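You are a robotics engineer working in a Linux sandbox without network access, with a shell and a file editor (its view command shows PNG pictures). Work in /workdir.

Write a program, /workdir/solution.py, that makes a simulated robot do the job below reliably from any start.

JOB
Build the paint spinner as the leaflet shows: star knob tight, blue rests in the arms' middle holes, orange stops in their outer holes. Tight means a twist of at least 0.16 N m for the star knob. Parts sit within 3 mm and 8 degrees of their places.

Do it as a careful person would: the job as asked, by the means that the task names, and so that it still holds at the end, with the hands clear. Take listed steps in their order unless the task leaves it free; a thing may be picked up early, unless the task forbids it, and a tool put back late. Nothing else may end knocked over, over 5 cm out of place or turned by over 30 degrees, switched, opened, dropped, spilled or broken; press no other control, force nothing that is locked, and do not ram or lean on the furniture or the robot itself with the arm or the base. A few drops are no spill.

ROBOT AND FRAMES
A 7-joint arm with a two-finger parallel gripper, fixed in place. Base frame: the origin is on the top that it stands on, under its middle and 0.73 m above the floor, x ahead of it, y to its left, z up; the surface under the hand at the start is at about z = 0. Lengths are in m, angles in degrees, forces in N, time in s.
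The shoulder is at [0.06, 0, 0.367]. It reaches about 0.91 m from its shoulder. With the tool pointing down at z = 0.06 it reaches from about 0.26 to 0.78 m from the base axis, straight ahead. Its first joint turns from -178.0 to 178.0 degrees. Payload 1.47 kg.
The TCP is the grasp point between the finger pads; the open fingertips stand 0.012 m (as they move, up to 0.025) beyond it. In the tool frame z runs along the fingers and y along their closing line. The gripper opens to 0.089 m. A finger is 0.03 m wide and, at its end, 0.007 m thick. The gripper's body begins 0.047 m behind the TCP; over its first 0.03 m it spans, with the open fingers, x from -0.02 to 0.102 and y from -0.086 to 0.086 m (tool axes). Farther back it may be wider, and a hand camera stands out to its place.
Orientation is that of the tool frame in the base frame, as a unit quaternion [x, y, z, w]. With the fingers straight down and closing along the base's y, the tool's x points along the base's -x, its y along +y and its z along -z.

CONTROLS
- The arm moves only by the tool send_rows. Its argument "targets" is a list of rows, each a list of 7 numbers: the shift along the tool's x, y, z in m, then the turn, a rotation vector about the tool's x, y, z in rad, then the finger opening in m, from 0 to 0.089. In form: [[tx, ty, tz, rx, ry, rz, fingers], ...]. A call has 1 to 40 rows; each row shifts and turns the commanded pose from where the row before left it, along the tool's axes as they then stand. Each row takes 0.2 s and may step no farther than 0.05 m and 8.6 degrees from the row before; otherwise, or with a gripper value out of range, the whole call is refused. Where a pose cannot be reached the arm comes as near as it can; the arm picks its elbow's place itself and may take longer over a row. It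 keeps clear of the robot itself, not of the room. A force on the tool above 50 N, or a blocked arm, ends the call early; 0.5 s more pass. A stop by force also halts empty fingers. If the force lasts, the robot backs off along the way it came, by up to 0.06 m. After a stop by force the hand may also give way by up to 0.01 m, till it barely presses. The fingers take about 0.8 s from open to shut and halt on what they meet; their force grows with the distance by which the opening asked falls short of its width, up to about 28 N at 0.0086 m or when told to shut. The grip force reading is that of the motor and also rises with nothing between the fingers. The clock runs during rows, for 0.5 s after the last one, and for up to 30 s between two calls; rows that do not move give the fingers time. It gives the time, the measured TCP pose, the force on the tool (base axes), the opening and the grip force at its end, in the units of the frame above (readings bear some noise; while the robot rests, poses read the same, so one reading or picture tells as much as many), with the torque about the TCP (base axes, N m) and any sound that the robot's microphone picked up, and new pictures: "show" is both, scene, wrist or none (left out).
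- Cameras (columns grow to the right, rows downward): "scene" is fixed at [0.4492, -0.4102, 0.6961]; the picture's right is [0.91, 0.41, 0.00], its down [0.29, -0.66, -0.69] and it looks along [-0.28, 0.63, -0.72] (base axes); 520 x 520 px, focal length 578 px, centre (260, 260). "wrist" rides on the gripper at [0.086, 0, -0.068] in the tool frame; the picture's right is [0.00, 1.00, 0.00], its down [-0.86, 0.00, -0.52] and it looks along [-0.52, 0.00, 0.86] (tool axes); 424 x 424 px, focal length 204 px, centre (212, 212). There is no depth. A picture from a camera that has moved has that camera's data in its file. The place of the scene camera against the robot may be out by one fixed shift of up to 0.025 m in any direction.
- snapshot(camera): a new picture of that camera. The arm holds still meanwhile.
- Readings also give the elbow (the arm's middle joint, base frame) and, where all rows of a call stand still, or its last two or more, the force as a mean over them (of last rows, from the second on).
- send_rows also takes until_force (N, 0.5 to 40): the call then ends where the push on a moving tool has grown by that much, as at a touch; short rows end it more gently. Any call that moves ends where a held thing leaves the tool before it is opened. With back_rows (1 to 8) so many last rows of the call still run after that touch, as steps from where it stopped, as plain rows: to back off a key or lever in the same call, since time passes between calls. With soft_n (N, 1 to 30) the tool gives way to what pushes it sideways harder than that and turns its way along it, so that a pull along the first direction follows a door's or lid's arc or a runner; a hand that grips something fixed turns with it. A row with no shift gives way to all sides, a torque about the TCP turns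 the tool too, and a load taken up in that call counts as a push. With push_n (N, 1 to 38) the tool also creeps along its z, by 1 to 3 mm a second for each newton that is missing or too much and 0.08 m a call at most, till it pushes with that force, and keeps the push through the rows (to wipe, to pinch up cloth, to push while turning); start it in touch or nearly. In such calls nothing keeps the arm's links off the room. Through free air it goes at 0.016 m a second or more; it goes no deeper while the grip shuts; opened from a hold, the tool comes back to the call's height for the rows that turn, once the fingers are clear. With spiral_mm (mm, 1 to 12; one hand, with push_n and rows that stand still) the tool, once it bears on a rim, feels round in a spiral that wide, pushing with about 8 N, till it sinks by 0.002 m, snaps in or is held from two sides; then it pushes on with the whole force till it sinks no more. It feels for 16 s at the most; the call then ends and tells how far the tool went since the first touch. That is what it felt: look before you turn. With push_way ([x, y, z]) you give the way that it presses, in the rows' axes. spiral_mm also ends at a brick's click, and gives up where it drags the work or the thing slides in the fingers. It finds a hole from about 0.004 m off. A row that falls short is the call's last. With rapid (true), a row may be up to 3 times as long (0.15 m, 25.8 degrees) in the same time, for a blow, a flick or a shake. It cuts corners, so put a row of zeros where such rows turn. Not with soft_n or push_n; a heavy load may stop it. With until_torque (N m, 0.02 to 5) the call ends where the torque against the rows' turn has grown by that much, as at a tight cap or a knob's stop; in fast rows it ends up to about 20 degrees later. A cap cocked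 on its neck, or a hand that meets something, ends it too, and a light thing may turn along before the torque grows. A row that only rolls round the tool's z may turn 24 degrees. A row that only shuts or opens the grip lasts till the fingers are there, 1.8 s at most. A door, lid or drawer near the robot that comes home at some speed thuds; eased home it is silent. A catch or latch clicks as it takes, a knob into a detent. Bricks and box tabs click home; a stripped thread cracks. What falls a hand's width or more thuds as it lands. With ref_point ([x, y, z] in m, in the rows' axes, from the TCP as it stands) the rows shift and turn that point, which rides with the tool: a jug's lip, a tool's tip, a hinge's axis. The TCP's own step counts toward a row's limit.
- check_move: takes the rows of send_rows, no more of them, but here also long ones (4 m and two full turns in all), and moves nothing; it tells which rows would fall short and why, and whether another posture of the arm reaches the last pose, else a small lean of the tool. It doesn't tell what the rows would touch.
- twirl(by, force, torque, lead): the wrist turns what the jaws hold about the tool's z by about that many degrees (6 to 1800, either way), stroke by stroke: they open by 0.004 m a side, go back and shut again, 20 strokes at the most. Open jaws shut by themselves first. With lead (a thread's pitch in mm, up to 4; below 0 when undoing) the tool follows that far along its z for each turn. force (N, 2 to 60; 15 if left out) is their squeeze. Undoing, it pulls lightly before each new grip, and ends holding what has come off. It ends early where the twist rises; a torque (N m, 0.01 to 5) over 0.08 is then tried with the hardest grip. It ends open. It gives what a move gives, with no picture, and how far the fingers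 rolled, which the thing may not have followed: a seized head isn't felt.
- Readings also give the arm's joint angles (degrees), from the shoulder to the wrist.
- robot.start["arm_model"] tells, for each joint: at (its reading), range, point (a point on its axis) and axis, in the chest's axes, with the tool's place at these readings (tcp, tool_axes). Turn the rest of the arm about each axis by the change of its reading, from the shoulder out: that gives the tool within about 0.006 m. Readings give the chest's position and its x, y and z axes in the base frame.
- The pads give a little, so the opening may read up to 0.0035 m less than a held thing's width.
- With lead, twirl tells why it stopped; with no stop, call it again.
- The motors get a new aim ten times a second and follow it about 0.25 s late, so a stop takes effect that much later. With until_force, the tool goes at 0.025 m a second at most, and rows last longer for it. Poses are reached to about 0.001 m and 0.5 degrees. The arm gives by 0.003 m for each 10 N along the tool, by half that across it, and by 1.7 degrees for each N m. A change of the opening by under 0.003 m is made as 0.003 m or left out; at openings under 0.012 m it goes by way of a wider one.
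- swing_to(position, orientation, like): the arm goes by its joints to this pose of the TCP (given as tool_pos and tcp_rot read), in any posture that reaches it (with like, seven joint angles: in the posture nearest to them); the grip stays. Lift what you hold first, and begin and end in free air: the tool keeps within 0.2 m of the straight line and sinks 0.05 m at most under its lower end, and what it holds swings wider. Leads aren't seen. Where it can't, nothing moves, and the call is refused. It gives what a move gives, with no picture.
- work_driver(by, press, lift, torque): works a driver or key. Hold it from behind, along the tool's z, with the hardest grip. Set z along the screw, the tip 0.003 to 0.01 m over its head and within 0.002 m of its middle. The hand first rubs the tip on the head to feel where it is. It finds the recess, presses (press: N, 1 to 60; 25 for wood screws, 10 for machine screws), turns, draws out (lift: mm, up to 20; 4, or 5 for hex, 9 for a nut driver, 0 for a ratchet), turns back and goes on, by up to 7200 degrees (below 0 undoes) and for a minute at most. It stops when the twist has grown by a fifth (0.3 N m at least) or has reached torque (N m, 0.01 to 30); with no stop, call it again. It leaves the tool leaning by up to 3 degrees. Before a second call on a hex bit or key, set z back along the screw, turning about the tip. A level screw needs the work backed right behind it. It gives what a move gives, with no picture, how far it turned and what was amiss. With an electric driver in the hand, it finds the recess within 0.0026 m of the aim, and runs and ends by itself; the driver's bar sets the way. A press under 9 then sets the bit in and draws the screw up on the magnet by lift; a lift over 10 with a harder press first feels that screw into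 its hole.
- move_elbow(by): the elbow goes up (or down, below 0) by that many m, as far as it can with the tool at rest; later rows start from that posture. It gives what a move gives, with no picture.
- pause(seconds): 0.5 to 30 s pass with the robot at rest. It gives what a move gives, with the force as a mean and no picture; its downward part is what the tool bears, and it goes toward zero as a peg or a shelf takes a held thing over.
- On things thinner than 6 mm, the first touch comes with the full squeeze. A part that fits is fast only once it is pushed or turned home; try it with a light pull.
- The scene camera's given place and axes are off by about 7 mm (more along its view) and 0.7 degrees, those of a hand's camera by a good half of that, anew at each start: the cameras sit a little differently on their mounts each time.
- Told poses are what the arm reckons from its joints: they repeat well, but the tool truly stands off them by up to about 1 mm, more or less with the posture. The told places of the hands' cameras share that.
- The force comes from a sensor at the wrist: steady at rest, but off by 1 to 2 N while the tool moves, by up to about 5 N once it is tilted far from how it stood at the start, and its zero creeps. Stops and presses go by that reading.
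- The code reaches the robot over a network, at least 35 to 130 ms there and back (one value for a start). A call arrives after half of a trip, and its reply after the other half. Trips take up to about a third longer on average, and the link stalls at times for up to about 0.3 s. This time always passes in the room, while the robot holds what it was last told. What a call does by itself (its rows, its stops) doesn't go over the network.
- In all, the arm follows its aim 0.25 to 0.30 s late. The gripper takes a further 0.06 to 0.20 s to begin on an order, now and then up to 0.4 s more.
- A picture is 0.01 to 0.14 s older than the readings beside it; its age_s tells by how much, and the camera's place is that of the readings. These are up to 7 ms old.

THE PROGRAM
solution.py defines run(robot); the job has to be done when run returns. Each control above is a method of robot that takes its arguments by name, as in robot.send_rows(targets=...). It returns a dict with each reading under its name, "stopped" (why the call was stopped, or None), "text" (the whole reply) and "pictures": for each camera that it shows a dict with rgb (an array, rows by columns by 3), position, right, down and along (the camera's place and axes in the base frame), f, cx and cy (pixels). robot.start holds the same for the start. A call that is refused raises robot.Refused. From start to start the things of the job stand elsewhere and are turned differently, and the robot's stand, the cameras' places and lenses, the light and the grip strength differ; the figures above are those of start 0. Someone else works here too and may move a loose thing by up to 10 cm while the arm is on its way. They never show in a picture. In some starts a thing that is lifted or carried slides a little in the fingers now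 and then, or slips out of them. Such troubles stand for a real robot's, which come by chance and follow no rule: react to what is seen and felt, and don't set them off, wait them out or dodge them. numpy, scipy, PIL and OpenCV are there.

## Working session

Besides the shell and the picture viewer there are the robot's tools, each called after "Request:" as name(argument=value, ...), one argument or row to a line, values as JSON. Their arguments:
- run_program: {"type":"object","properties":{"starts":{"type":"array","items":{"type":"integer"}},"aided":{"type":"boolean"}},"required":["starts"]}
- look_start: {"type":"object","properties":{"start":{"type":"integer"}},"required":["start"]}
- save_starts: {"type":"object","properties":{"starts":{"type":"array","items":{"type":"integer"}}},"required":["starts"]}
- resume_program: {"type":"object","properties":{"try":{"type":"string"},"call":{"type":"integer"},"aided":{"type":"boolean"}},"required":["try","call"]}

Start 0 reads:
time_s: 0.0
tool_pos: [0.4191, 0.0346, 0.3192]
tcp_rot: [0.0, 1.0, 0.0, 0.0]
contact_force: [0.0, 0.0, 0.0]
ft_torque: [0.0, 0.0, 0.0]
width: 0.0888
grip_force: 0.1
joint angles: [79.9, -48.9, -59.9, 135.5, -41.7, 78.3, -138.3]
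elbow: [0.0691, -0.208, 0.5791]
chest position: [-0.0, -0.0001, 0.367]
chest axes: [[1.0, 0.0, 0.0], [0.0, 1.0, 0.0], [0.0, 0.0, 1.0]]
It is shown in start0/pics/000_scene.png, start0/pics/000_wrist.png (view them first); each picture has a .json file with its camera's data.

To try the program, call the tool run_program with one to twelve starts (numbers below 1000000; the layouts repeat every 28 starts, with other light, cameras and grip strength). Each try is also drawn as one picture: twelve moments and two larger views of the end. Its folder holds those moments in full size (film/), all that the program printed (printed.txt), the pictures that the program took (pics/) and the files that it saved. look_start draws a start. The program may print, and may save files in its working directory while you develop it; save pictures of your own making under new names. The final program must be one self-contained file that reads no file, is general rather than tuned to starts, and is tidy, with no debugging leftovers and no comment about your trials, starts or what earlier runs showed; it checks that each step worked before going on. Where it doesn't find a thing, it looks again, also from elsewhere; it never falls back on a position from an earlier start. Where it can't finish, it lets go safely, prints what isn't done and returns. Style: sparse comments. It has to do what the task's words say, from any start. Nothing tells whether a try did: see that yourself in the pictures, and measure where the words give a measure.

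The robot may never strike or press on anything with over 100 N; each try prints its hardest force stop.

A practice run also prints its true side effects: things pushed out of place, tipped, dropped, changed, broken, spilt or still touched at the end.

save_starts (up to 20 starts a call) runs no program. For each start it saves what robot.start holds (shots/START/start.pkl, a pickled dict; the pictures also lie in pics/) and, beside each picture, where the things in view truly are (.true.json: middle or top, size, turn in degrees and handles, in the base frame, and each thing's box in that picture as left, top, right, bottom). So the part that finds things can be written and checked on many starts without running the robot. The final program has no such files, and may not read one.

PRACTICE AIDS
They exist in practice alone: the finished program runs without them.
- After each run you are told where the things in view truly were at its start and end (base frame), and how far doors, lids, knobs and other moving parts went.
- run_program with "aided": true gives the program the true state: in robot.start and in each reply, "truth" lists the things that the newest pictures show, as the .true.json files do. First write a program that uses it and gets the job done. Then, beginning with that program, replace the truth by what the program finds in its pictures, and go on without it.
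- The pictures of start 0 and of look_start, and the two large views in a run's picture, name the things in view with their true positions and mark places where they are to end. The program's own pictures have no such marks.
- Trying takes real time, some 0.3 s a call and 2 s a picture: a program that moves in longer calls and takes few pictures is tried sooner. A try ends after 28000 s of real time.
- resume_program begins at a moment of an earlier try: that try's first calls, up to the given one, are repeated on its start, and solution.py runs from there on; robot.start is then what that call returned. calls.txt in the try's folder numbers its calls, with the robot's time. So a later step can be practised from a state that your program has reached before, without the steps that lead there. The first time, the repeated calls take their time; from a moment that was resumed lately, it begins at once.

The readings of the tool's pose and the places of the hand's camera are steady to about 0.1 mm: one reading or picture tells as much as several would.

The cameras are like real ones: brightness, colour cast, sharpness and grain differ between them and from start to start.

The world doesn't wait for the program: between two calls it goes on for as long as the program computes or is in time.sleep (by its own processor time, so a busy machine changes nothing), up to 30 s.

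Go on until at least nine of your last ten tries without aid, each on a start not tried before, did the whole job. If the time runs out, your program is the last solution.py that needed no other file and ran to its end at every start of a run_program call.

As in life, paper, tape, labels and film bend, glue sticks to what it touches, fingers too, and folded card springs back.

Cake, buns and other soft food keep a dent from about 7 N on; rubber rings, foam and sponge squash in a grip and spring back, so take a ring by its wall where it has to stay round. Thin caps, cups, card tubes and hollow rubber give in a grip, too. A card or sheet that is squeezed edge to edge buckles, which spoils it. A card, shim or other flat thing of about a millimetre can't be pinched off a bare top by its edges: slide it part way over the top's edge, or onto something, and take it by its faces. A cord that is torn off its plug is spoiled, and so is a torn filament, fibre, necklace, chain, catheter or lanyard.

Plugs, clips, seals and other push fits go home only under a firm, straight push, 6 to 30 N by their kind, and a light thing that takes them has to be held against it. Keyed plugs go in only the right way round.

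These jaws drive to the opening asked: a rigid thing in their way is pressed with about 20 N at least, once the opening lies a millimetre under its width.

```bash
cd /workdir; ls -laR . | head -50; cat start0/pics/*.json
```

```text
.:
total 16
drwxr-xr-x  4 agent agent 4096 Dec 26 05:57 .
drwxr-xr-x 22 root  root  4096 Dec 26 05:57 ..
drwxr-xr-x  2 agent agent 4096 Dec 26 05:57 pics
drwxr-xr-x  3 agent agent 4096 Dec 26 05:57 start0

./pics:
total 8
drwxr-xr-x 2 agent agent 4096 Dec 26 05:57 .
drwxr-xr-x 4 agent agent 4096 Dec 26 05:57 ..

./start0:
total 12
drwxr-xr-x 3 agent agent 4096 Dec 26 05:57 .
drwxr-xr-x 4 agent agent 4096 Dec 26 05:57 ..
drwxr-xr-x 2 agent agent 4096 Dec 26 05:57 pics

./start0/pics:
total 700
drwxr-xr-x 2 agent agent   4096 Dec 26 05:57 .
drwxr-xr-x 3 agent agent   4096 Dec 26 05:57 ..
-rw-r--r-- 1 agent agent    198 Jan  1  1970 000_scene.json
-rw-r--r-- 1 agent agent 417267 Jan  1  1970 000_scene.png
-rw-r--r-- 1 agent agent    195 Jan  1  1970 000_wrist.json
-rw-r--r-- 1 agent agent 278539 Jan  1  1970 000_wrist.png
{"position": [0.4492, -0.4102, 0.6961], "right": [0.9128, 0.4084, 0.0], "down": [0.2946, -0.6584, -0.6927], "along": [-0.2829, 0.6323, -0.7213], "f": 577.5, "cx": 260.0, "cy": 260.0, "age_s": 0.021}{"position": [0.3335, 0.0337, 0.387], "right": [0.001, 1.0, -0.0011], "down": [0.8566, -0.0003, 0.5161], "along": [0.5161, -0.0014, -0.8566], "f": 203.9, "cx": 212.0, "cy": 212.0, "age_s": 0.032}
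```

View /workdir/start0/pics/000_scene.png

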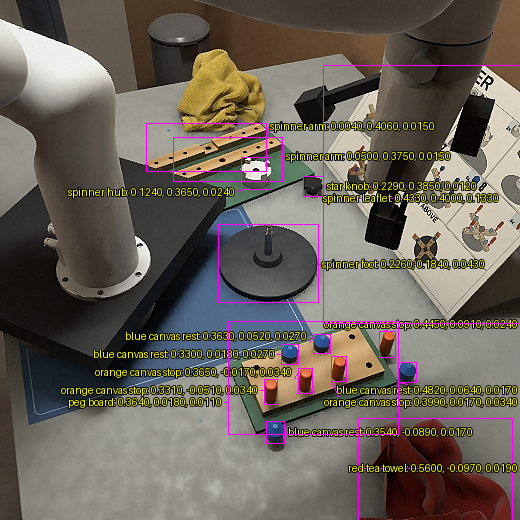

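View /workdir/start0/pics/000_wrist.png

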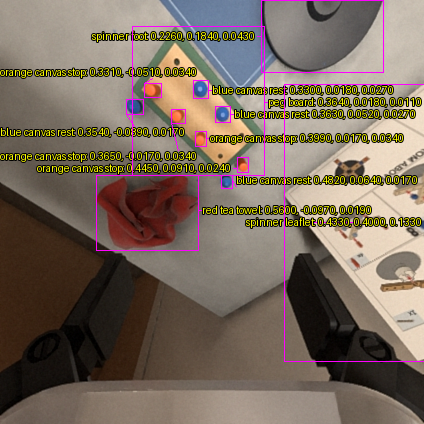

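Request:
save_starts(
  starts=[0,1,2,3,4,5,6,7,8,9,10,11,12,13,14,15,16,17,18,19],
)

```text
shots/0: start.pkl, pics/000_scene.true.json, pics/000_wrist.true.json
shots/1: start.pkl, pics/000_scene.true.json, pics/000_wrist.true.json
shots/2: start.pkl, pics/000_scene.true.json, pics/000_wrist.true.json
shots/3: start.pkl, pics/000_scene.true.json, pics/000_wrist.true.json
shots/4: start.pkl, pics/000_scene.true.json, pics/000_wrist.true.json
shots/5: start.pkl, pics/000_scene.true.json, pics/000_wrist.true.json
shots/6: start.pkl, pics/000_scene.true.json, pics/000_wrist.true.json
shots/7: start.pkl, pics/000_scene.true.json, pics/000_wrist.true.json
shots/8: start.pkl, pics/000_scene.true.json, pics/000_wrist.true.json
shots/9: start.pkl, pics/000_scene.true.json, pics/000_wrist.true.json
shots/10: start.pkl, pics/000_scene.true.json, pics/000_wrist.true.json
shots/11: start.pkl, pics/000_scene.true.json, pics/000_wrist.true.json
shots/12: start.pkl, pics/000_scene.true.json, pics/000_wrist.true.json
shots/13: start.pkl, pics/000_scene.true.json, pics/000_wrist.true.json
shots/14: start.pkl, pics/000_scene.true.json, pics/000_wrist.true.json
shots/15: start.pkl, pics/000_scene.true.json, pics/000_wrist.true.json
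shots/16: start.pkl, pics/000_scene.true.json, pics/000_wrist.true.json
shots/17: start.pkl, pics/000_scene.true.json, pics/000_wrist.true.json
shots/18: start.pkl, pics/000_scene.true.json, pics/000_wrist.true.json
shots/19: start.pkl, pics/000_scene.true.json, pics/000_wrist.true.json
```

Request:
look_start(
  start=1,
)

```text
time_s: 0.0
tool_pos: [0.4557, -0.0826, 0.3718]
tcp_rot: [0.001, 1.0, 0.001, 0.001]
contact_force: [0.0, 0.0, 0.0]
ft_torque: [0.0, 0.0, 0.0]
width: 0.0888
grip_force: 0.0
joint angles: [-97.3, -47.5, 63.2, 121.1, 41.4, 86.3, 132.8]
elbow: [0.132, 0.1918, 0.582]
chest position: [-0.0002, 0.0001, 0.3669]
chest axes: [[1.0, 0.0, 0.0], [0.0, 1.0, 0.0], [0.0, 0.0, 1.0]]
pictures: runs/002_start1/pics/000_scene.png, runs/002_start1/pics/000_wrist.png
```

Request:
save_starts(
  starts=[20,21,22,23,24,25,26,27],
)

```text
shots/20: start.pkl, pics/000_scene.true.json, pics/000_wrist.true.json
shots/21: start.pkl, pics/000_scene.true.json, pics/000_wrist.true.json
shots/22: start.pkl, pics/000_scene.true.json, pics/000_wrist.true.json
shots/23: start.pkl, pics/000_scene.true.json, pics/000_wrist.true.json
shots/24: start.pkl, pics/000_scene.true.json, pics/000_wrist.true.json
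shots/25: start.pkl, pics/000_scene.true.json, pics/000_wrist.true.json
shots/26: start.pkl, pics/000_scene.true.json, pics/000_wrist.true.json
shots/27: start.pkl, pics/000_scene.true.json, pics/000_wrist.true.json
```

```bash
cd /workdir; ls shots/0 shots/0/pics; cat shots/0/pics/000_scene.true.json; python3 -c "
import pickle
d=pickle.load(open('shots/0/start.pkl','rb'))
for k,v in d.items():
    if k!='pictures': print(k,repr(v))
print({k:{kk:(vv if kk!='rgb' else vv.shape) for kk,vv in v.items()} for k,v in d['pictures'].items()})
"; nproc; free -g; python3 -V; pip list 2>/dev/null
```

```text
shots/0:
pics
start.pkl

shots/0/pics:
000_scene.json
000_scene.png
000_scene.true.json
000_wrist.json
000_wrist.png
000_wrist.true.json
{"time_s": 0.0, "things": [{"name": "spinner foot", "centre": [0.226, 0.184, 0.043], "size": [0.16, 0.16, 0.086], "yaw": -45.0, "tilt": 0, "foot_top_z": [0.0, 0.086], "box": [218, 224, 318, 302]}, {"name": "spinner hub", "centre": [0.124, 0.365, 0.024], "size": [0.055, 0.055, 0.031], "yaw": 102.0, "tilt": 0, "foot_top_z": [0.008, 0.039], "box": [241, 157, 271, 189]}, {"name": "spinner arm", "centre": [0.004, 0.406, 0.015], "size": [0.25, 0.028, 0.014], "yaw": 56.0, "tilt": 0, "foot_top_z": [0.008, 0.022], "box": [146, 123, 266, 171]}, {"name": "spinner arm", "centre": [0.05, 0.375, 0.015], "size": [0.25, 0.028, 0.014], "yaw": 56.0, "tilt": 180, "foot_top_z": [0.008, 0.022], "box": [173, 137, 282, 181]}, {"name": "blue canvas rest", "centre": [0.354, -0.089, 0.017], "size": [0.022, 0.022, 0.034], "yaw": 137.0, "tilt": 0, "foot_top_z": [0.0, 0.034], "box": [266, 421, 284, 443]}, {"name": "blue canvas rest", "centre": [0.33, 0.018, 0.027], "size": [0.022, 0.022, 0.034], "yaw": -45.0, "tilt": 0, "foot_top_z": [0.01, 0.044], "box": [281, 344, 298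, 364]}, {"name": "blue canvas rest", "centre": [0.363, 0.052, 0.027], "size": [0.022, 0.022, 0.034], "yaw": -45.0, "tilt": 0, "foot_top_z": [0.01, 0.044], "box": [313, 334, 330, 353]}, {"name": "blue canvas rest", "centre": [0.482, 0.064, 0.017], "size": [0.022, 0.022, 0.034], "yaw": -54.0, "tilt": 0, "foot_top_z": [0.0, 0.034], "box": [398, 362, 416, 382]}, {"name": "orange canvas stop", "centre": [0.331, -0.051, 0.034], "size": [0.016, 0.016, 0.048], "yaw": -45.0, "tilt": 0, "foot_top_z": [0.01, 0.058], "box": [264, 379, 277, 404]}, {"name": "orange canvas stop", "centre": [0.365, -0.017, 0.034], "size": [0.016, 0.016, 0.048], "yaw": -45.0, "tilt": 0, "foot_top_z": [0.01, 0.058], "box": [298, 368, 312, 393]}, {"name": "orange canvas stop", "centre": [0.399, 0.017, 0.034], "size": [0.016, 0.016, 0.048], "yaw": -45.0, "tilt": 0, "foot_top_z": [0.01, 0.058], "box": [331, 356, 346, 381]}, {"name": "orange canvas stop", "centre": [0.445, 0.091, 0.024], "size": [0.016, 0.016, 0.048], "yaw": -88.0, "tilt": 0, "foot_top_z": [0.0, 0.048], "box": [379, 331, 395, 357]}, {"name": "star knob", "centre": [0.229, 0.385, 0.012], "size": [0.035, 0.035, 0.024], "yaw": 83.0, "tilt": 0, "foot_top_z": [0.0, 0.025], "box": [303, 176, 323, 196]}, {"name": "peg board", "centre": [0.364, 0.018, 0.011], "size": [0.11, 0.206, 0.022], "yaw": -45.0, "tilt": 0, "foot_top_z": [0.0, 0.022], "box": [228, 321, 398, 434]}, {"name": "red tea towel", "centre": [0.56, -0.097, 0.019], "corners": [[0.506, -0.19, 0.014], [0.658, -0.2, 0.001], [0.623, -0.052, 0.029], [0.482, -0.012, 0.007]], "top_z": 0.057, "own_corners": [[0.561, -0.046, 0.001], [0.475, -0.085, 0.024], [0.479, -0.14, 0.003], [0.655, -0.185, 0.001]], "lies_open": 0.33, "box": [358, 418, 512, 520]}, {"name": "spinner leaflet", "centre": [0.433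, 0.4, 0.133], "size": [0.42, 0.193, 0.265], "yaw": -44.0, "tilt": 0, "foot_top_z": [0.0, 0.265], "box": [323, 65, 520, 323]}]}stopped None
text 'time_s: 0.0\ntool_pos: [0.4191, 0.0346, 0.3192]\ntcp_rot: [0.0, 1.0, 0.0, 0.0]\ncontact_force: [0.0, 0.0, 0.0]\nft_torque: [0.0, 0.0, 0.0]\nwidth: 0.0888\ngrip_force: 0.1\njoint angles: [79.9, -48.9, -59.9, 135.5, -41.7, 78.3, -138.3]\nelbow: [0.0691, -0.208, 0.5791]\nchest position: [-0.0, -0.0001, 0.367]\nchest axes: [[1.0, 0.0, 0.0], [0.0, 1.0, 0.0], [0.0, 0.0, 1.0]]'
time_s 0.0
tool_pos [0.4191, 0.0346, 0.3192]
tcp_rot [0.0, 1.0, 0.0, 0.0]
contact_force [0.0, 0.0, 0.0]
ft_torque [0.0, 0.0, 0.0]
width 0.0888
grip_force 0.1
joint angles [79.9, -48.9, -59.9, 135.5, -41.7, 78.3, -138.3]
elbow [0.0691, -0.208, 0.5791]
chest position [-0.0, -0.0001, 0.367]
chest axes [[1.0, 0.0, 0.0], [0.0, 1.0, 0.0], [0.0, 0.0, 1.0]]
arm_model {'at': [79.91, -48.92, -59.85, 135.55, -41.73, 78.28, -138.28], 'range': [[-175.0, 175.0], [-116.0, 118.0], [-175.0, 175.0], [-3.0, 181.0], [-175.0, 175.0], [-95.0, 178.0], [-175.0, 175.0]], 'point': [[0.06, 0.0, 0.0], [0.06, 0.0, 0.0], [0.0213, -0.2174, 0.1926], [0.0691, -0.2083, 0.2125], [0.3625, -0.016, 0.1992], [0.3625, -0.016, 0.1992], [0.4192, 0.0346, 0.1021]], 'axis': [[0.0, 0.0, 1.0], [-0.9845, 0.1751, 0.0], [-0.132, -0.7421, 0.6572], [-0.3949, 0.6474, 0.6518], [0.7309, 0.6512, -0.204], [-0.6652, 0.7467, 0.0002], [-0.0007, -0.0004, -1.0]], 'slides': [False, False, False, False, False, False, False], 'tcp': [0.4191, 0.0345, -0.0477], 'tool_axes': [[-1.0, 0.0005, 0.0007], [0.0005, 1.0, -0.0004], [-0.0007, -0.0004, -1.0]]}
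{'scene': {'position': array([ 0.4492, -0.4102,  0.6961]), 'right': array([0.9128, 0.4084, 0.    ]), 'down': array([ 0.2946, -0.6584, -0.6927]), 'along': array([-0.2829,  0.6323, -0.7213]), 'f': 577.5, 'cx': 260.0, 'cy': 260.0, 'age_s': 0.021, 'rgb': (520, 520, 3)}, 'wrist': {'position': array([0.3335, 0.0337, 0.387 ]), 'right': array([ 0.001 ,  1.    , -0.0011]), 'down': array([ 8.566e-01, -3.000e-04,  5.161e-01]), 'along': array([ 0.5161, -0.0014, -0.8566]), 'f': 203.9, 'cx': 212.0, 'cy': 212.0, 'age_s': 0.032, 'rgb': (424, 424, 3)}}
2
               total        used        free      shared  buff/cache   available
Mem:               3           0           3           0           0           3
Swap:              0           0           0
Python 3.13.15
```

View /workdir/runs/002_start1/pics/000_scene.png

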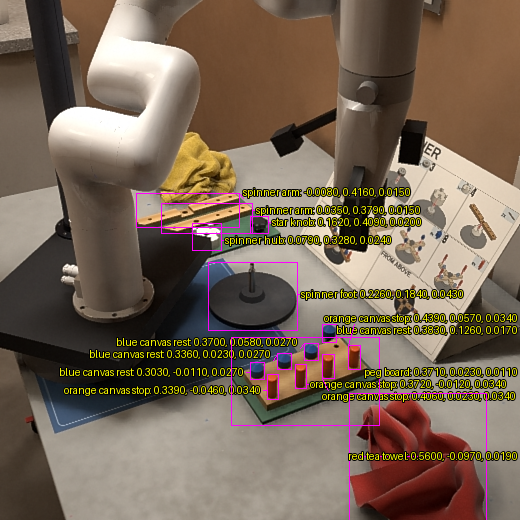

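```bash
cd /workdir; python3 -c "
import json
for s in range(28):
    t={}
    print('==',s)
    T=json.load(open(f'shots/{s}/pics/000_scene.true.json'))['things']
    for x in T:
        if 'towel' in x['name']: print('  ',x['name'],x['centre']); continue
        if 'canvas' in x['name'] and x['foot_top_z'][0]>0.005 and x['tilt']==0: continue
        print('  ',x['name'],x['centre'],x.get('size'),x.get('yaw'),x.get('tilt'),x.get('foot_top_z'))
" | head -330
python3 -c "
from PIL import Image
import pickle
for k in range(2):
    W=Image.new('RGB',(520*4,520*4))
    for i in range(14):
        s=k*14+i
        d=pickle.load(open(f'shots/{s}/start.pkl','rb'))
        W.paste(Image.fromarray(d['pictures']['scene']['rgb']),(i%4*520,i//4*520))
    W.save(f'pics/all{k}.png')
"
```

```text
== 0
   spinner foot [0.226, 0.184, 0.043] [0.16, 0.16, 0.086] -45.0 0 [0.0, 0.086]
   spinner hub [0.124, 0.365, 0.024] [0.055, 0.055, 0.031] 102.0 0 [0.008, 0.039]
   spinner arm [0.004, 0.406, 0.015] [0.25, 0.028, 0.014] 56.0 0 [0.008, 0.022]
   spinner arm [0.05, 0.375, 0.015] [0.25, 0.028, 0.014] 56.0 180 [0.008, 0.022]
   blue canvas rest [0.354, -0.089, 0.017] [0.022, 0.022, 0.034] 137.0 0 [0.0, 0.034]
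   blue canvas rest [0.482, 0.064, 0.017] [0.022, 0.022, 0.034] -54.0 0 [0.0, 0.034]
   orange canvas stop [0.445, 0.091, 0.024] [0.016, 0.016, 0.048] -88.0 0 [0.0, 0.048]
   star knob [0.229, 0.385, 0.012] [0.035, 0.035, 0.024] 83.0 0 [0.0, 0.025]
   peg board [0.364, 0.018, 0.011] [0.11, 0.206, 0.022] -45.0 0 [0.0, 0.022]
   red tea towel [0.56, -0.097, 0.019]
   spinner leaflet [0.433, 0.4, 0.133] [0.42, 0.193, 0.265] -44.0 0 [0.0, 0.265]
== 1
   spinner foot [0.226, 0.184, 0.043] [0.16, 0.16, 0.086] -45.0 0 [0.0, 0.086]
   spinner hub [0.079, 0.328, 0.024] [0.055, 0.055, 0.031] -41.0 0 [0.008, 0.039]
   spinner arm [-0.008, 0.416, 0.015] [0.25, 0.028, 0.014] 49.0 0 [0.008, 0.022]
   spinner arm [0.035, 0.379, 0.015] [0.25, 0.028, 0.014] 49.0 180 [0.008, 0.022]
   blue canvas rest [0.383, 0.126, 0.017] [0.022, 0.022, 0.034] -47.0 0 [0.0, 0.034]
   star knob [0.162, 0.409, 0.02] [0.035, 0.035, 0.024] 4.0 0 [0.008, 0.033]
   red tea towel [0.56, -0.097, 0.019]
   peg board [0.371, 0.023, 0.011] [0.11, 0.206, 0.022] -44.0 0 [0.0, 0.022]
== 2
   spinner foot [0.226, 0.184, 0.043] [0.16, 0.16, 0.086] -45.0 0 [0.0, 0.086]
   thrust bearing [0.023, 0.27, 0.013] [0.034, 0.034, 0.01] -55.0 0 [0.008, 0.018]
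   spinner hub [0.111, 0.316, 0.024] [0.055, 0.055, 0.031] -22.0 0 [0.008, 0.039]
   spinner arm [0.024, 0.425, 0.015] [0.25, 0.028, 0.014] 35.0 0 [0.008, 0.022]
   spinner arm [0.056, 0.379, 0.015] [0.25, 0.028, 0.014] 35.0 180 [0.008, 0.022]
   blue canvas rest [0.252, -0.025, 0.017] [0.022, 0.022, 0.034] 80.0 0 [0.0, 0.034]
   blue canvas rest [0.361, 0.108, 0.017] [0.022, 0.022, 0.034] 160.0 0 [0.0, 0.034]
   orange canvas stop [0.457, 0.11, 0.008] [0.016, 0.016, 0.048] 135.0 90 [-0.001, 0.017]
   star knob [0.216, 0.376, 0.02] [0.035, 0.035, 0.024] -70.0 0 [0.008, 0.033]
   peg board [0.364, 0.018, 0.011] [0.11, 0.206, 0.022] -45.0 0 [0.0, 0.022]
   spinner leaflet [0.385, 0.43, 0.133] [0.42, 0.193, 0.265] -46.0 0 [0.0, 0.265]
== 3
   spinner foot [0.29, -0.43, 0.043] [0.16, 0.16, 0.086] -90.0 0 [0.0, 0.086]
   thrust bearing [0.217, -0.221, 0.013] [0.034, 0.034, 0.01] -94.0 0 [0.008, 0.018]
   spinner hub [0.297, -0.224, 0.024] [0.055, 0.055, 0.031] -94.0 0 [0.008, 0.039]
   spinner arm [0.316, -0.102, 0.015] [0.25, 0.028, 0.014] -4.0 0 [0.008, 0.022]
   spinner arm [0.312, -0.158, 0.015] [0.25, 0.028, 0.014] -4.0 180 [0.008, 0.022]
   blue canvas rest [0.087, -0.602, 0.011] [0.022, 0.022, 0.034] 84.0 90 [-0.004, 0.026]
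   orange canvas stop [0.408, -0.615, 0.008] [0.016, 0.016, 0.048] -92.0 90 [-0.003, 0.019]
   star knob [0.404, -0.268, 0.02] [0.035, 0.035, 0.024] 59.0 0 [0.008, 0.033]
   spinner parts board [0.311, -0.17, 0.004] [0.19, 0.28, 0.008] -94.0 0 [0.0, 0.008]
   peg board [0.271, -0.637, 0.011] [0.11, 0.206, 0.022] -97.0 0 [0.0, 0.022]
== 4
   spinner foot [0.226, 0.184, 0.043] [0.16, 0.16, 0.086] -45.0 0 [0.0, 0.086]
   thrust bearing [0.045, 0.26, 0.013] [0.034, 0.034, 0.01] -45.0 0 [0.008, 0.018]
   spinner hub [0.129, 0.335, 0.024] [0.055, 0.055, 0.031] 7.0 0 [0.008, 0.039]
   spinner arm [0.019, 0.412, 0.015] [0.25, 0.028, 0.014] 45.0 0 [0.008, 0.022]
   spinner arm [0.059, 0.373, 0.015] [0.25, 0.028, 0.014] 45.0 180 [0.008, 0.022]
   blue canvas rest [0.339, -0.098, 0.017] [0.022, 0.022, 0.034] 175.0 0 [0.0, 0.034]
   blue canvas rest [0.387, -0.05, 0.017] [0.022, 0.022, 0.034] 50.0 0 [0.0, 0.034]
   blue canvas rest [0.462, 0.029, 0.012] [0.022, 0.022, 0.034] -126.0 94 [-0.004, 0.028]
   orange canvas stop [0.417, 0.117, 0.024] [0.016, 0.016, 0.048] -60.0 0 [0.0, 0.048]
   star knob [0.195, 0.399, 0.02] [0.035, 0.035, 0.024] -170.0 0 [0.008, 0.033]
   spinner leaflet [0.46, 0.377, 0.133] [0.42, 0.193, 0.265] -46.0 0 [0.0, 0.265]
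   peg board [0.364, 0.018, 0.011] [0.11, 0.206, 0.022] -45.0 0 [0.0, 0.022]
== 5
   spinner foot [0.226, 0.184, 0.043] [0.16, 0.16, 0.086] -45.0 0 [0.0, 0.086]
   thrust bearing [0.016, 0.27, 0.013] [0.034, 0.034, 0.01] -58.0 0 [0.008, 0.018]
   spinner hub [0.124, 0.343, 0.024] [0.055, 0.055, 0.031] 99.0 0 [0.008, 0.039]
   spinner arm [0.025, 0.424, 0.015] [0.25, 0.028, 0.014] 32.0 0 [0.008, 0.022]
   spinner arm [0.055, 0.377, 0.015] [0.25, 0.028, 0.014] 32.0 180 [0.008, 0.022]
   blue canvas rest [0.262, 0.007, 0.017] [0.022, 0.022, 0.034] 179.0 0 [0.0, 0.034]
   blue canvas rest [0.375, 0.125, 0.017] [0.022, 0.022, 0.034] -142.0 0 [0.0, 0.034]
   orange canvas stop [0.431, 0.109, 0.024] [0.016, 0.016, 0.048] -68.0 0 [0.0, 0.048]
   star knob [0.223, 0.37, 0.02] [0.035, 0.035, 0.024] 27.0 0 [0.008, 0.033]
   spinner parts board [0.061, 0.366, 0.004] [0.19, 0.28, 0.008] -58.0 0 [0.0, 0.008]
   spinner leaflet [0.457, 0.367, 0.133] [0.42, 0.193, 0.265] -45.0 0 [0.0, 0.265]
== 6
   spinner foot [0.226, 0.184, 0.043] [0.16, 0.16, 0.086] -45.0 0 [0.0, 0.086]
   spinner hub [0.099, 0.316, 0.024] [0.055, 0.055, 0.031] -3.0 0 [0.008, 0.039]
   spinner arm [0.054, 0.467, 0.015] [0.25, 0.028, 0.014] 40.0 0 [0.008, 0.022]
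   spinner arm [0.059, 0.372, 0.015] [0.25, 0.028, 0.014] 33.0 180 [0.008, 0.022]
   blue canvas rest [0.338, -0.099, 0.017] [0.022, 0.022, 0.034] -163.0 0 [0.0, 0.034]
   blue canvas rest [0.47, 0.027, 0.017] [0.022, 0.022, 0.034] -42.0 0 [0.0, 0.034]
   star knob [0.204, 0.35, 0.02] [0.035, 0.035, 0.024] -74.0 0 [0.008, 0.033]
   spinner leaflet [0.398, 0.433, 0.133] [0.42, 0.193, 0.265] -46.0 0 [0.0, 0.265]
   spinner parts board [0.065, 0.362, 0.004] [0.19, 0.28, 0.008] -57.0 0 [0.0, 0.008]
== 7
   spinner foot [0.29, 0.02, 0.043] [0.16, 0.16, 0.086] -90.0 0 [0.0, 0.086]
   thrust bearing [0.215, 0.202, 0.013] [0.034, 0.034, 0.01] -90.0 0 [0.008, 0.018]
   spinner hub [0.295, 0.205, 0.024] [0.055, 0.055, 0.031] -90.0 0 [0.008, 0.039]
   spinner arm [0.305, 0.328, 0.015] [0.25, 0.028, 0.014] 0.0 0 [0.008, 0.022]
   spinner arm [0.305, 0.272, 0.015] [0.25, 0.028, 0.014] 0.0 180 [0.008, 0.022]
   blue canvas rest [0.156, -0.177, 0.011] [0.022, 0.022, 0.034] 70.0 94 [-0.002, 0.025]
   star knob [0.443, 0.193, 0.02] [0.035, 0.035, 0.024] -111.0 0 [0.008, 0.033]
   spinner leaflet [0.609, -0.008, 0.133] [0.42, 0.193, 0.265] -89.0 0 [0.0, 0.265]
   peg board [0.268, -0.195, 0.011] [0.11, 0.206, 0.022] -89.0 0 [0.0, 0.022]
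== 8
   spinner foot [0.226, 0.184, 0.043] [0.16, 0.16, 0.086] -45.0 0 [0.0, 0.086]
   thrust bearing [0.045, 0.26, 0.013] [0.034, 0.034, 0.01] -45.0 0 [0.008, 0.018]
   spinner hub [0.138, 0.305, 0.024] [0.055, 0.055, 0.031] 164.0 0 [0.008, 0.039]
   spinner arm [0.019, 0.412, 0.015] [0.25, 0.028, 0.014] 45.0 0 [0.008, 0.022]
   spinner arm [0.059, 0.373, 0.015] [0.25, 0.028, 0.014] 45.0 180 [0.008, 0.022]
   orange canvas stop [0.449, 0.112, 0.011] [0.016, 0.016, 0.048] 128.0 74 [-0.006, 0.028]
   star knob [0.185, 0.434, 0.02] [0.035, 0.035, 0.024] -55.0 0 [0.008, 0.033]
   peg board [0.367, 0.021, 0.011] [0.11, 0.206, 0.022] -47.0 0 [0.0, 0.022]
   red tea towel [0.56, -0.097, 0.019]
== 9
   spinner foot [0.226, 0.184, 0.043] [0.16, 0.16, 0.086] -45.0 0 [0.0, 0.086]
   thrust bearing [0.136, 0.351, 0.013] [0.034, 0.034, 0.01] 7.0 0 [0.008, 0.018]
   spinner hub [0.093, 0.303, 0.024] [0.055, 0.055, 0.031] -43.0 0 [0.008, 0.039]
   spinner arm [0.004, 0.436, 0.014] [0.25, 0.028, 0.014] -129.0 17 [0.0, 0.027]
   spinner arm [0.051, 0.356, 0.015] [0.25, 0.028, 0.014] 47.0 180 [0.008, 0.022]
   blue canvas rest [0.278, -0.059, 0.017] [0.022, 0.022, 0.034] 1.0 0 [0.0, 0.034]
   star knob [0.184, 0.398, 0.02] [0.035, 0.035, 0.024] -133.0 0 [0.008, 0.033]
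   spinner leaflet [0.408, 0.409, 0.133] [0.42, 0.193, 0.265] -52.0 0 [0.0, 0.265]
   peg board [0.359, 0.022, 0.011] [0.11, 0.206, 0.022] -49.0 0 [0.0, 0.022]
== 10
   spinner foot [0.226, 0.184, 0.043] [0.16, 0.16, 0.086] -45.0 0 [0.0, 0.086]
   spinner hub [0.099, 0.318, 0.024] [0.055, 0.055, 0.031] -45.0 0 [0.008, 0.039]
   spinner arm [0.019, 0.412, 0.015] [0.25, 0.028, 0.014] 45.0 0 [0.008, 0.022]
   spinner arm [0.059, 0.373, 0.015] [0.25, 0.028, 0.014] 45.0 180 [0.008, 0.022]
   blue canvas rest [0.26, -0.003, 0.017] [0.022, 0.022, 0.034] 145.0 0 [0.0, 0.034]
   blue canvas rest [0.385, 0.188, 0.011] [0.022, 0.022, 0.034] 11.0 90 [-0.002, 0.023]
   star knob [0.187, 0.431, 0.02] [0.035, 0.035, 0.024] -116.0 0 [0.008, 0.033]
   red tea towel [0.56, -0.097, 0.019]
   peg board [0.366, 0.016, 0.011] [0.11, 0.206, 0.022] -41.0 0 [0.0, 0.022]
== 11
   spinner foot [0.226, 0.184, 0.043] [0.16, 0.16, 0.086] -45.0 0 [0.0, 0.086]
   thrust bearing [0.047, 0.279, 0.013] [0.034, 0.034, 0.01] 43.0 0 [0.008, 0.018]
   spinner hub [0.086, 0.322, 0.024] [0.055, 0.055, 0.031] -43.0 0 [0.008, 0.039]
   spinner arm [0.003, 0.414, 0.015] [0.25, 0.028, 0.014] 47.0 0 [0.008, 0.022]
   spinner arm [0.044, 0.375, 0.015] [0.25, 0.028, 0.014] 47.0 180 [0.008, 0.022]
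   blue canvas rest [0.253, 0.017, 0.011] [0.022, 0.022, 0.034] 66.0 90 [-0.005, 0.026]
   blue canvas rest [0.367, 0.104, 0.017] [0.022, 0.022, 0.034] 140.0 0 [0.0, 0.034]
   orange canvas stop [0.428, 0.117, 0.024] [0.016, 0.016, 0.048] -16.0 0 [0.0, 0.048]
   star knob [0.151, 0.349, 0.02] [0.035, 0.035, 0.024] -78.0 0 [0.008, 0.033]
   spinner leaflet [0.41, 0.392, 0.133] [0.42, 0.193, 0.265] -49.0 0 [0.0, 0.265]
   peg board [0.364, 0.018, 0.011] [0.11, 0.206, 0.022] -45.0 0 [0.0, 0.022]
== 12
   spinner foot [0.226, 0.184, 0.043] [0.16, 0.16, 0.086] -45.0 0 [0.0, 0.086]
   spinner hub [0.085, 0.328, 0.024] [0.055, 0.055, 0.031] -54.0 0 [0.008, 0.039]
   spinner arm [0.02, 0.433, 0.015] [0.25, 0.028, 0.014] 36.0 0 [0.008, 0.022]
   spinner arm [0.053, 0.388, 0.015] [0.25, 0.028, 0.014] 36.0 180 [0.008, 0.022]
   blue canvas rest [0.317, -0.081, 0.017] [0.022, 0.022, 0.034] 45.0 0 [0.0, 0.034]
   blue canvas rest [0.431, -0.085, 0.011] [0.022, 0.022, 0.034] 47.0 90 [-0.004, 0.027]
   star knob [0.173, 0.394, 0.02] [0.035, 0.035, 0.024] -123.0 0 [0.008, 0.033]
   spinner leaflet [0.432, 0.423, 0.133] [0.42, 0.193, 0.265] -44.0 0 [0.0, 0.265]
   spinner parts board [0.06, 0.378, 0.004] [0.19, 0.28, 0.008] -54.0 0 [0.0, 0.008]
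   peg board [0.367, 0.028, 0.011] [0.11, 0.206, 0.022] -38.0 0 [0.0, 0.022]
== 13
   spinner foot [0.438, -0.028, 0.043] [0.16, 0.16, 0.086] -45.0 0 [0.0, 0.086]
   thrust bearing [0.247, 0.052, 0.013] [0.034, 0.034, 0.01] -45.0 0 [0.008, 0.018]
   spinner hub [0.317, 0.099, 0.024] [0.055, 0.055, 0.031] -149.0 0 [0.008, 0.039]
   spinner arm [0.251, 0.253, 0.015] [0.25, 0.028, 0.014] -139.0 0 [0.008, 0.022]
   spinner arm [0.261, 0.165, 0.015] [0.25, 0.028, 0.014] 45.0 180 [0.008, 0.022]
   blue canvas rest [0.585, -0.08, 0.014] [0.022, 0.022, 0.034] -99.0 135 [-0.009, 0.037]
   star knob [0.429, 0.225, 0.017] [0.035, 0.035, 0.024] 137.0 90 [-0.004, 0.038]
   peg board [0.576, -0.194, 0.011] [0.11, 0.206, 0.022] -45.0 0 [0.0, 0.022]
== 14
   spinner foot [0.226, 0.184, 0.043] [0.16, 0.16, 0.086] -45.0 0 [0.0, 0.086]
   thrust bearing [0.181, 0.445, 0.011] [0.034, 0.034, 0.01] 157.0 21 [-0.002, 0.024]
   spinner hub [0.07, 0.334, 0.024] [0.055, 0.055, 0.031] -44.0 0 [0.008, 0.039]
   spinner arm [-0.011, 0.427, 0.015] [0.25, 0.028, 0.014] 46.0 0 [0.008, 0.022]
   spinner arm [0.029, 0.388, 0.015] [0.25, 0.028, 0.014] 46.0 180 [0.008, 0.022]
   blue canvas rest [0.243, -0.023, 0.017] [0.022, 0.022, 0.034] -94.0 0 [0.0, 0.034]
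   blue canvas rest [0.445, 0.004, 0.017] [0.022, 0.022, 0.034] -78.0 0 [0.0, 0.034]
   orange canvas stop [0.455, 0.091, 0.01] [0.016, 0.016, 0.048] -48.0 97 [-0.003, 0.024]
   star knob [0.134, 0.398, 0.02] [0.035, 0.035, 0.024] -44.0 0 [0.008, 0.033]
   peg board [0.364, 0.018, 0.011] [0.11, 0.206, 0.022] -45.0 0 [0.0, 0.022]
   red tea towel [0.56, -0.097, 0.019]
== 15
   spinner foot [0.226, 0.184, 0.043] [0.16, 0.16, 0.086] -45.0 0 [0.0, 0.086]
   thrust bearing [0.149, 0.379, 0.013] [0.034, 0.034, 0.01] -55.0 0 [0.008, 0.018]
   spinner hub [0.089, 0.329, 0.024] [0.055, 0.055, 0.031] -49.0 0 [0.008, 0.039]
   spinner arm [0.015, 0.427, 0.015] [0.25, 0.028, 0.014] 41.0 0 [0.008, 0.022]
   spinner arm [0.052, 0.385, 0.015] [0.25, 0.028, 0.014] 41.0 180 [0.008, 0.022]
   blue canvas rest [0.356, -0.076, 0.017] [0.022, 0.022, 0.034] 33.0 0 [0.0, 0.034]
   blue canvas rest [0.403, -0.033, 0.017] [0.022, 0.022, 0.034] 47.0 0 [0.0, 0.034]
   blue canvas rest [0.432, 0.121, 0.012] [0.022, 0.022, 0.034] -66.0 94 [-0.002, 0.025]
   star knob [0.201, 0.423, 0.02] [0.035, 0.035, 0.024] -153.0 0 [0.008, 0.033]
   spinner leaflet [0.493, 0.341, 0.133] [0.42, 0.193, 0.265] -49.0 0 [0.0, 0.265]
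== 16
   spinner foot [0.33, 0.29, 0.043] [0.16, 0.16, 0.086] 0.0 0 [0.0, 0.086]
   thrust bearing [0.125, 0.445, 0.013] [0.034, 0.034, 0.01] -93.0 0 [0.008, 0.018]
   spinner hub [0.19, 0.329, 0.022] [0.055, 0.055, 0.031] -147.0 15 [-0.003, 0.047]
   spinner arm [0.019, 0.324, 0.015] [0.25, 0.028, 0.014] 87.0 0 [0.008, 0.022]
   spinner arm [0.074, 0.321, 0.015] [0.25, 0.028, 0.014] 87.0 180 [0.008, 0.022]
   blue canvas rest [0.611, 0.189, 0.017] [0.022, 0.022, 0.034] -15.0 0 [0.0, 0.034]
   blue canvas rest [0.48, 0.36, 0.017] [0.022, 0.022, 0.034] 52.0 0 [0.0, 0.034]
   star knob [0.246, 0.421, 0.012] [0.035, 0.035, 0.024] 176.0 180 [0.0, 0.025]
   spinner parts board [0.086, 0.32, 0.004] [0.19, 0.28, 0.008] -3.0 0 [0.0, 0.008]
   spinner leaflet [0.427, 0.599, 0.133] [0.42, 0.193, 0.265] 2.0 0 [0.0, 0.265]
== 17
   spinner foot [0.226, 0.184, 0.043] [0.16, 0.16, 0.086] -45.0 0 [0.0, 0.086]
   thrust bearing [0.026, 0.25, 0.013] [0.034, 0.034, 0.01] -45.0 0 [0.008, 0.018]
   spinner hub [0.112, 0.286, 0.024] [0.055, 0.055, 0.031] 132.0 0 [0.008, 0.039]
   spinner arm [0.069, 0.49, 0.015] [0.25, 0.028, 0.014] 33.0 0 [0.008, 0.022]
   spinner arm [0.04, 0.364, 0.015] [0.25, 0.028, 0.014] 45.0 180 [0.008, 0.022]
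   blue canvas rest [0.288, -0.064, 0.017] [0.022, 0.022, 0.034] 49.0 0 [0.0, 0.034]
   orange canvas stop [0.383, 0.126, 0.024] [0.016, 0.016, 0.048] -1.0 0 [0.0, 0.048]
   star knob [0.16, 0.338, 0.02] [0.035, 0.035, 0.024] 14.0 0 [0.008, 0.033]
   red tea towel [0.56, -0.097, 0.019]
   peg board [0.365, 0.022, 0.011] [0.11, 0.206, 0.022] -49.0 0 [0.0, 0.022]
== 18
   spinner foot [0.226, 0.184, 0.043] [0.16, 0.16, 0.086] -45.0 0 [0.0, 0.086]
   thrust bearing [0.03, 0.26, 0.013] [0.034, 0.034, 0.01] -49.0 0 [0.008, 0.018]
   spinner hub [0.098, 0.323, 0.024] [0.055, 0.055, 0.031] 144.0 0 [0.008, 0.039]
   spinner arm [0.016, 0.414, 0.015] [0.25, 0.028, 0.014] 41.0 0 [0.008, 0.022]
   spinner arm [0.052, 0.372, 0.015] [0.25, 0.028, 0.014] 41.0 180 [0.008, 0.022]
   blue canvas rest [0.52, 0.122, 0.011] [0.022, 0.022, 0.034] -43.0 90 [-0.002, 0.023]
   star knob [0.216, 0.387, 0.02] [0.035, 0.035, 0.024] -116.0 0 [0.008, 0.033]
   peg board [0.357, 0.027, 0.011] [0.11, 0.206, 0.022] -54.0 0 [0.0, 0.022]
   red tea towel [0.56, -0.097, 0.019]
== 19
   spinner foot [0.226, 0.184, 0.043] [0.16, 0.16, 0.086] -45.0 0 [0.0, 0.086]
   thrust bearing [0.043, 0.251, 0.013] [0.034, 0.034, 0.01] -41.0 0 [0.008, 0.018]
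   spinner hub [0.16, 0.363, 0.024] [0.055, 0.055, 0.031] -21.0 0 [0.008, 0.039]
   spinner arm [0.007, 0.402, 0.015] [0.25, 0.028, 0.014] 49.0 0 [0.008, 0.022]
   spinner arm [0.049, 0.365, 0.015] [0.25, 0.028, 0.014] 49.0 180 [0.008, 0.022]
   star knob [0.228, 0.41, 0.015] [0.035, 0.035, 0.024] 130.0 63 [-0.011, 0.041]
   spinner parts board [0.058, 0.357, 0.004] [0.19, 0.28, 0.008] -41.0 0 [0.0, 0.008]
   spinner leaflet [0.494, 0.312, 0.133] [0.42, 0.193, 0.265] -50.0 0 [0.0, 0.265]
== 20
   spinner foot [0.29, -0.43, 0.043] [0.16, 0.16, 0.086] -90.0 0 [0.0, 0.086]
   thrust bearing [0.192, -0.221, 0.013] [0.034, 0.034, 0.01] -91.0 0 [0.008, 0.018]
   spinner hub [0.289, -0.224, 0.024] [0.055, 0.055, 0.031] 163.0 0 [0.008, 0.039]
   spinner arm [0.284, -0.096, 0.015] [0.25, 0.028, 0.014] -1.0 0 [0.008, 0.022]
   spinner arm [0.283, -0.152, 0.015] [0.25, 0.028, 0.014] -1.0 180 [0.008, 0.022]
   blue canvas rest [0.175, -0.581, 0.011] [0.022, 0.022, 0.034] -162.0 94 [-0.005, 0.028]
   blue canvas rest [0.304, -0.713, 0.017] [0.022, 0.022, 0.034] 112.0 0 [0.0, 0.034]
   blue canvas rest [0.378, -0.702, 0.017] [0.022, 0.022, 0.034] -66.0 0 [0.0, 0.034]
   orange canvas stop [0.378, -0.659, 0.024] [0.016, 0.016, 0.048] -157.0 0 [0.0, 0.048]
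   star knob [0.377, -0.299, 0.012] [0.035, 0.035, 0.024] -108.0 0 [0.0, 0.025]
   spinner parts board [0.283, -0.164, 0.004] [0.19, 0.28, 0.008] -91.0 0 [0.0, 0.008]
== 21
   spinner foot [0.226, 0.184, 0.043] [0.16, 0.16, 0.086] -45.0 0 [0.0, 0.086]
   spinner hub [0.087, 0.309, 0.024] [0.055, 0.055, 0.031] -39.0 0 [0.008, 0.039]
   spinner arm [0.008, 0.417, 0.015] [0.25, 0.028, 0.014] 50.0 0 [0.008, 0.022]
   spinner arm [0.041, 0.359, 0.015] [0.25, 0.028, 0.014] 51.0 180 [0.008, 0.022]
   blue canvas rest [0.469, 0.026, 0.017] [0.022, 0.022, 0.034] -92.0 0 [0.0, 0.034]
   star knob [0.164, 0.429, 0.02] [0.035, 0.035, 0.024] 173.0 0 [0.008, 0.033]
   spinner leaflet [0.441, 0.353, 0.133] [0.42, 0.193, 0.265] -44.0 0 [0.0, 0.265]
   peg board [0.366, 0.015, 0.011] [0.11, 0.206, 0.022] -43.0 0 [0.0, 0.022]
== 22
   spinner foot [0.226, 0.184, 0.043] [0.16, 0.16, 0.086] -45.0 0 [0.0, 0.086]
   spinner hub [0.098, 0.307, 0.024] [0.055, 0.055, 0.031] -21.0 0 [0.008, 0.039]
   spinner arm [-0.001, 0.403, 0.015] [0.25, 0.028, 0.014] 42.0 0 [0.008, 0.022]
   spinner arm [0.037, 0.361, 0.015] [0.25, 0.028, 0.014] 42.0 180 [0.008, 0.022]
   blue canvas rest [0.252, 0.0, 0.017] [0.022, 0.022, 0.034] 43.0 0 [0.0, 0.034]
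   blue canvas rest [0.395, -0.046, 0.017] [0.022, 0.022, 0.034] 145.0 0 [0.0, 0.034]
   blue canvas rest [0.403, 0.143, 0.017] [0.022, 0.022, 0.034] -46.0 0 [0.0, 0.034]
   orange canvas stop [0.304, -0.086, 0.01] [0.016, 0.016, 0.048] -57.0 97 [-0.003, 0.024]
   star knob [0.183, 0.369, 0.02] [0.035, 0.035, 0.024] -51.0 0 [0.008, 0.033]
   spinner leaflet [0.349, 0.449, 0.133] [0.42, 0.193, 0.265] -42.0 0 [0.0, 0.265]
   peg board [0.364, 0.018, 0.011] [0.11, 0.206, 0.022] -45.0 0 [0.0, 0.022]
== 23
   spinner foot [0.226, 0.184, 0.043] [0.16, 0.16, 0.086] -45.0 0 [0.0, 0.086]
   thrust bearing [0.107, 0.296, 0.013] [0.034, 0.034, 0.01] 42.0 0 [0.008, 0.018]
   spinner hub [0.215, 0.427, 0.022] [0.055, 0.055, 0.031] -27.0 14 [-0.002, 0.045]
   spinner arm [0.014, 0.453, 0.013] [0.25, 0.028, 0.014] -135.0 31 [0.0, 0.026]
   spinner arm [0.059, 0.373, 0.015] [0.25, 0.028, 0.014] 45.0 180 [0.008, 0.022]
   blue canvas rest [0.261, -0.031, 0.017] [0.022, 0.022, 0.034] -79.0 0 [0.0, 0.034]
   blue canvas rest [0.432, 0.102, 0.017] [0.022, 0.022, 0.034] 155.0 0 [0.0, 0.034]
   orange canvas stop [0.372, 0.12, 0.024] [0.016, 0.016, 0.048] -168.0 0 [0.0, 0.048]
   star knob [0.163, 0.381, 0.02] [0.035, 0.035, 0.024] -45.0 0 [0.008, 0.033]
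   peg board [0.364, 0.018, 0.011] [0.11, 0.206, 0.022] -45.0 0 [0.0, 0.022]
   red tea towel [0.56, -0.097, 0.019]
== 24
   spinner foot [0.226, 0.184, 0.043] [0.16, 0.16, 0.086] -45.0 0 [0.0, 0.086]
   thrust bearing [0.038, 0.253, 0.013] [0.034, 0.034, 0.01] -41.0 0 [0.008, 0.018]
   spinner hub [0.109, 0.299, 0.024] [0.055, 0.055, 0.031] -58.0 0 [0.008, 0.039]
   spinner arm [0.002, 0.403, 0.015] [0.25, 0.028, 0.014] 49.0 0 [0.008, 0.022]
   spinner arm [0.044, 0.367, 0.015] [0.25, 0.028, 0.014] 49.0 180 [0.008, 0.022]
   blue canvas rest [0.356, -0.076, 0.017] [0.022, 0.022, 0.034] 54.0 0 [0.0, 0.034]
   orange canvas stop [0.38, 0.13, 0.024] [0.016, 0.016, 0.048] -18.0 0 [0.0, 0.048]
   star knob [0.242, 0.386, 0.012] [0.035, 0.035, 0.024] -91.0 0 [0.0, 0.025]
   peg board [0.364, 0.018, 0.011] [0.11, 0.206, 0.022] -45.0 0 [0.0, 0.022]
   red tea towel [0.56, -0.097, 0.019]
== 25
   spinner foot [0.226, 0.184, 0.043] [0.16, 0.16, 0.086] -45.0 0 [0.0, 0.086]
   spinner hub [0.073, 0.332, 0.024] [0.055, 0.055, 0.031] -47.0 0 [0.008, 0.039]
   spinner arm [-0.004, 0.428, 0.015] [0.25, 0.028, 0.014] 43.0 0 [0.008, 0.022]
   spinner arm [0.034, 0.387, 0.015] [0.25, 0.028, 0.014] 43.0 180 [0.008, 0.022]
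   blue canvas rest [0.243, -0.015, 0.017] [0.022, 0.022, 0.034] 142.0 0 [0.0, 0.034]
   star knob [0.17, 0.433, 0.02] [0.035, 0.035, 0.024] 115.0 0 [0.008, 0.033]
   red tea towel [0.56, -0.097, 0.019]
   peg board [0.364, 0.018, 0.011] [0.11, 0.206, 0.022] -45.0 0 [0.0, 0.022]
== 26
   spinner foot [0.226, 0.184, 0.043] [0.16, 0.16, 0.086] -45.0 0 [0.0, 0.086]
   spinner hub [0.093, 0.313, 0.024] [0.055, 0.055, 0.031] -50.0 0 [0.008, 0.039]
   spinner arm [0.021, 0.413, 0.015] [0.25, 0.028, 0.014] 40.0 0 [0.008, 0.022]
   spinner arm [0.057, 0.371, 0.015] [0.25, 0.028, 0.014] 40.0 180 [0.008, 0.022]
   blue canvas rest [0.314, -0.094, 0.017] [0.022, 0.022, 0.034] 99.0 0 [0.0, 0.034]
   blue canvas rest [0.436, 0.001, 0.017] [0.022, 0.022, 0.034] -50.0 0 [0.0, 0.034]
   orange canvas stop [0.456, 0.109, 0.008] [0.016, 0.016, 0.048] 132.0 90 [-0.003, 0.019]
   star knob [0.177, 0.339, 0.02] [0.035, 0.035, 0.024] 132.0 0 [0.008, 0.033]
   spinner leaflet [0.509, 0.278, 0.133] [0.42, 0.193, 0.265] -48.0 0 [0.0, 0.265]
   peg board [0.366, 0.014, 0.011] [0.11, 0.206, 0.022] -42.0 0 [0.0, 0.022]
   spinner parts board [0.065, 0.362, 0.004] [0.19, 0.28, 0.008] -50.0 0 [0.0, 0.008]
== 27
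   spinner foot [0.226, 0.184, 0.043] [0.16, 0.16, 0.086] -45.0 0 [0.0, 0.086]
   thrust bearing [0.033, 0.248, 0.013] [0.034, 0.034, 0.01] -47.0 0 [0.008, 0.018]
   spinner hub [0.116, 0.289, 0.024] [0.055, 0.055, 0.031] 128.0 0 [0.008, 0.039]
   spinner arm [0.028, 0.426, 0.015] [0.25, 0.028, 0.014] 48.0 0 [0.008, 0.022]
   spinner arm [0.051, 0.36, 0.015] [0.25, 0.028, 0.014] 43.0 180 [0.008, 0.022]
   blue canvas rest [0.241, -0.025, 0.017] [0.022, 0.022, 0.034] -110.0 0 [0.0, 0.034]
   blue canvas rest [0.394, -0.047, 0.017] [0.022, 0.022, 0.034] 131.0 0 [0.0, 0.034]
   blue canvas rest [0.399, 0.147, 0.017] [0.022, 0.022, 0.034] 111.0 0 [0.0, 0.034]
   star knob [0.183, 0.396, 0.02] [0.035, 0.035, 0.024] 86.0 0 [0.008, 0.033]
   red tea towel [0.56, -0.097, 0.019]
   peg board [0.364, 0.018, 0.011] [0.11, 0.206, 0.022] -45.0 0 [0.0, 0.022]
```

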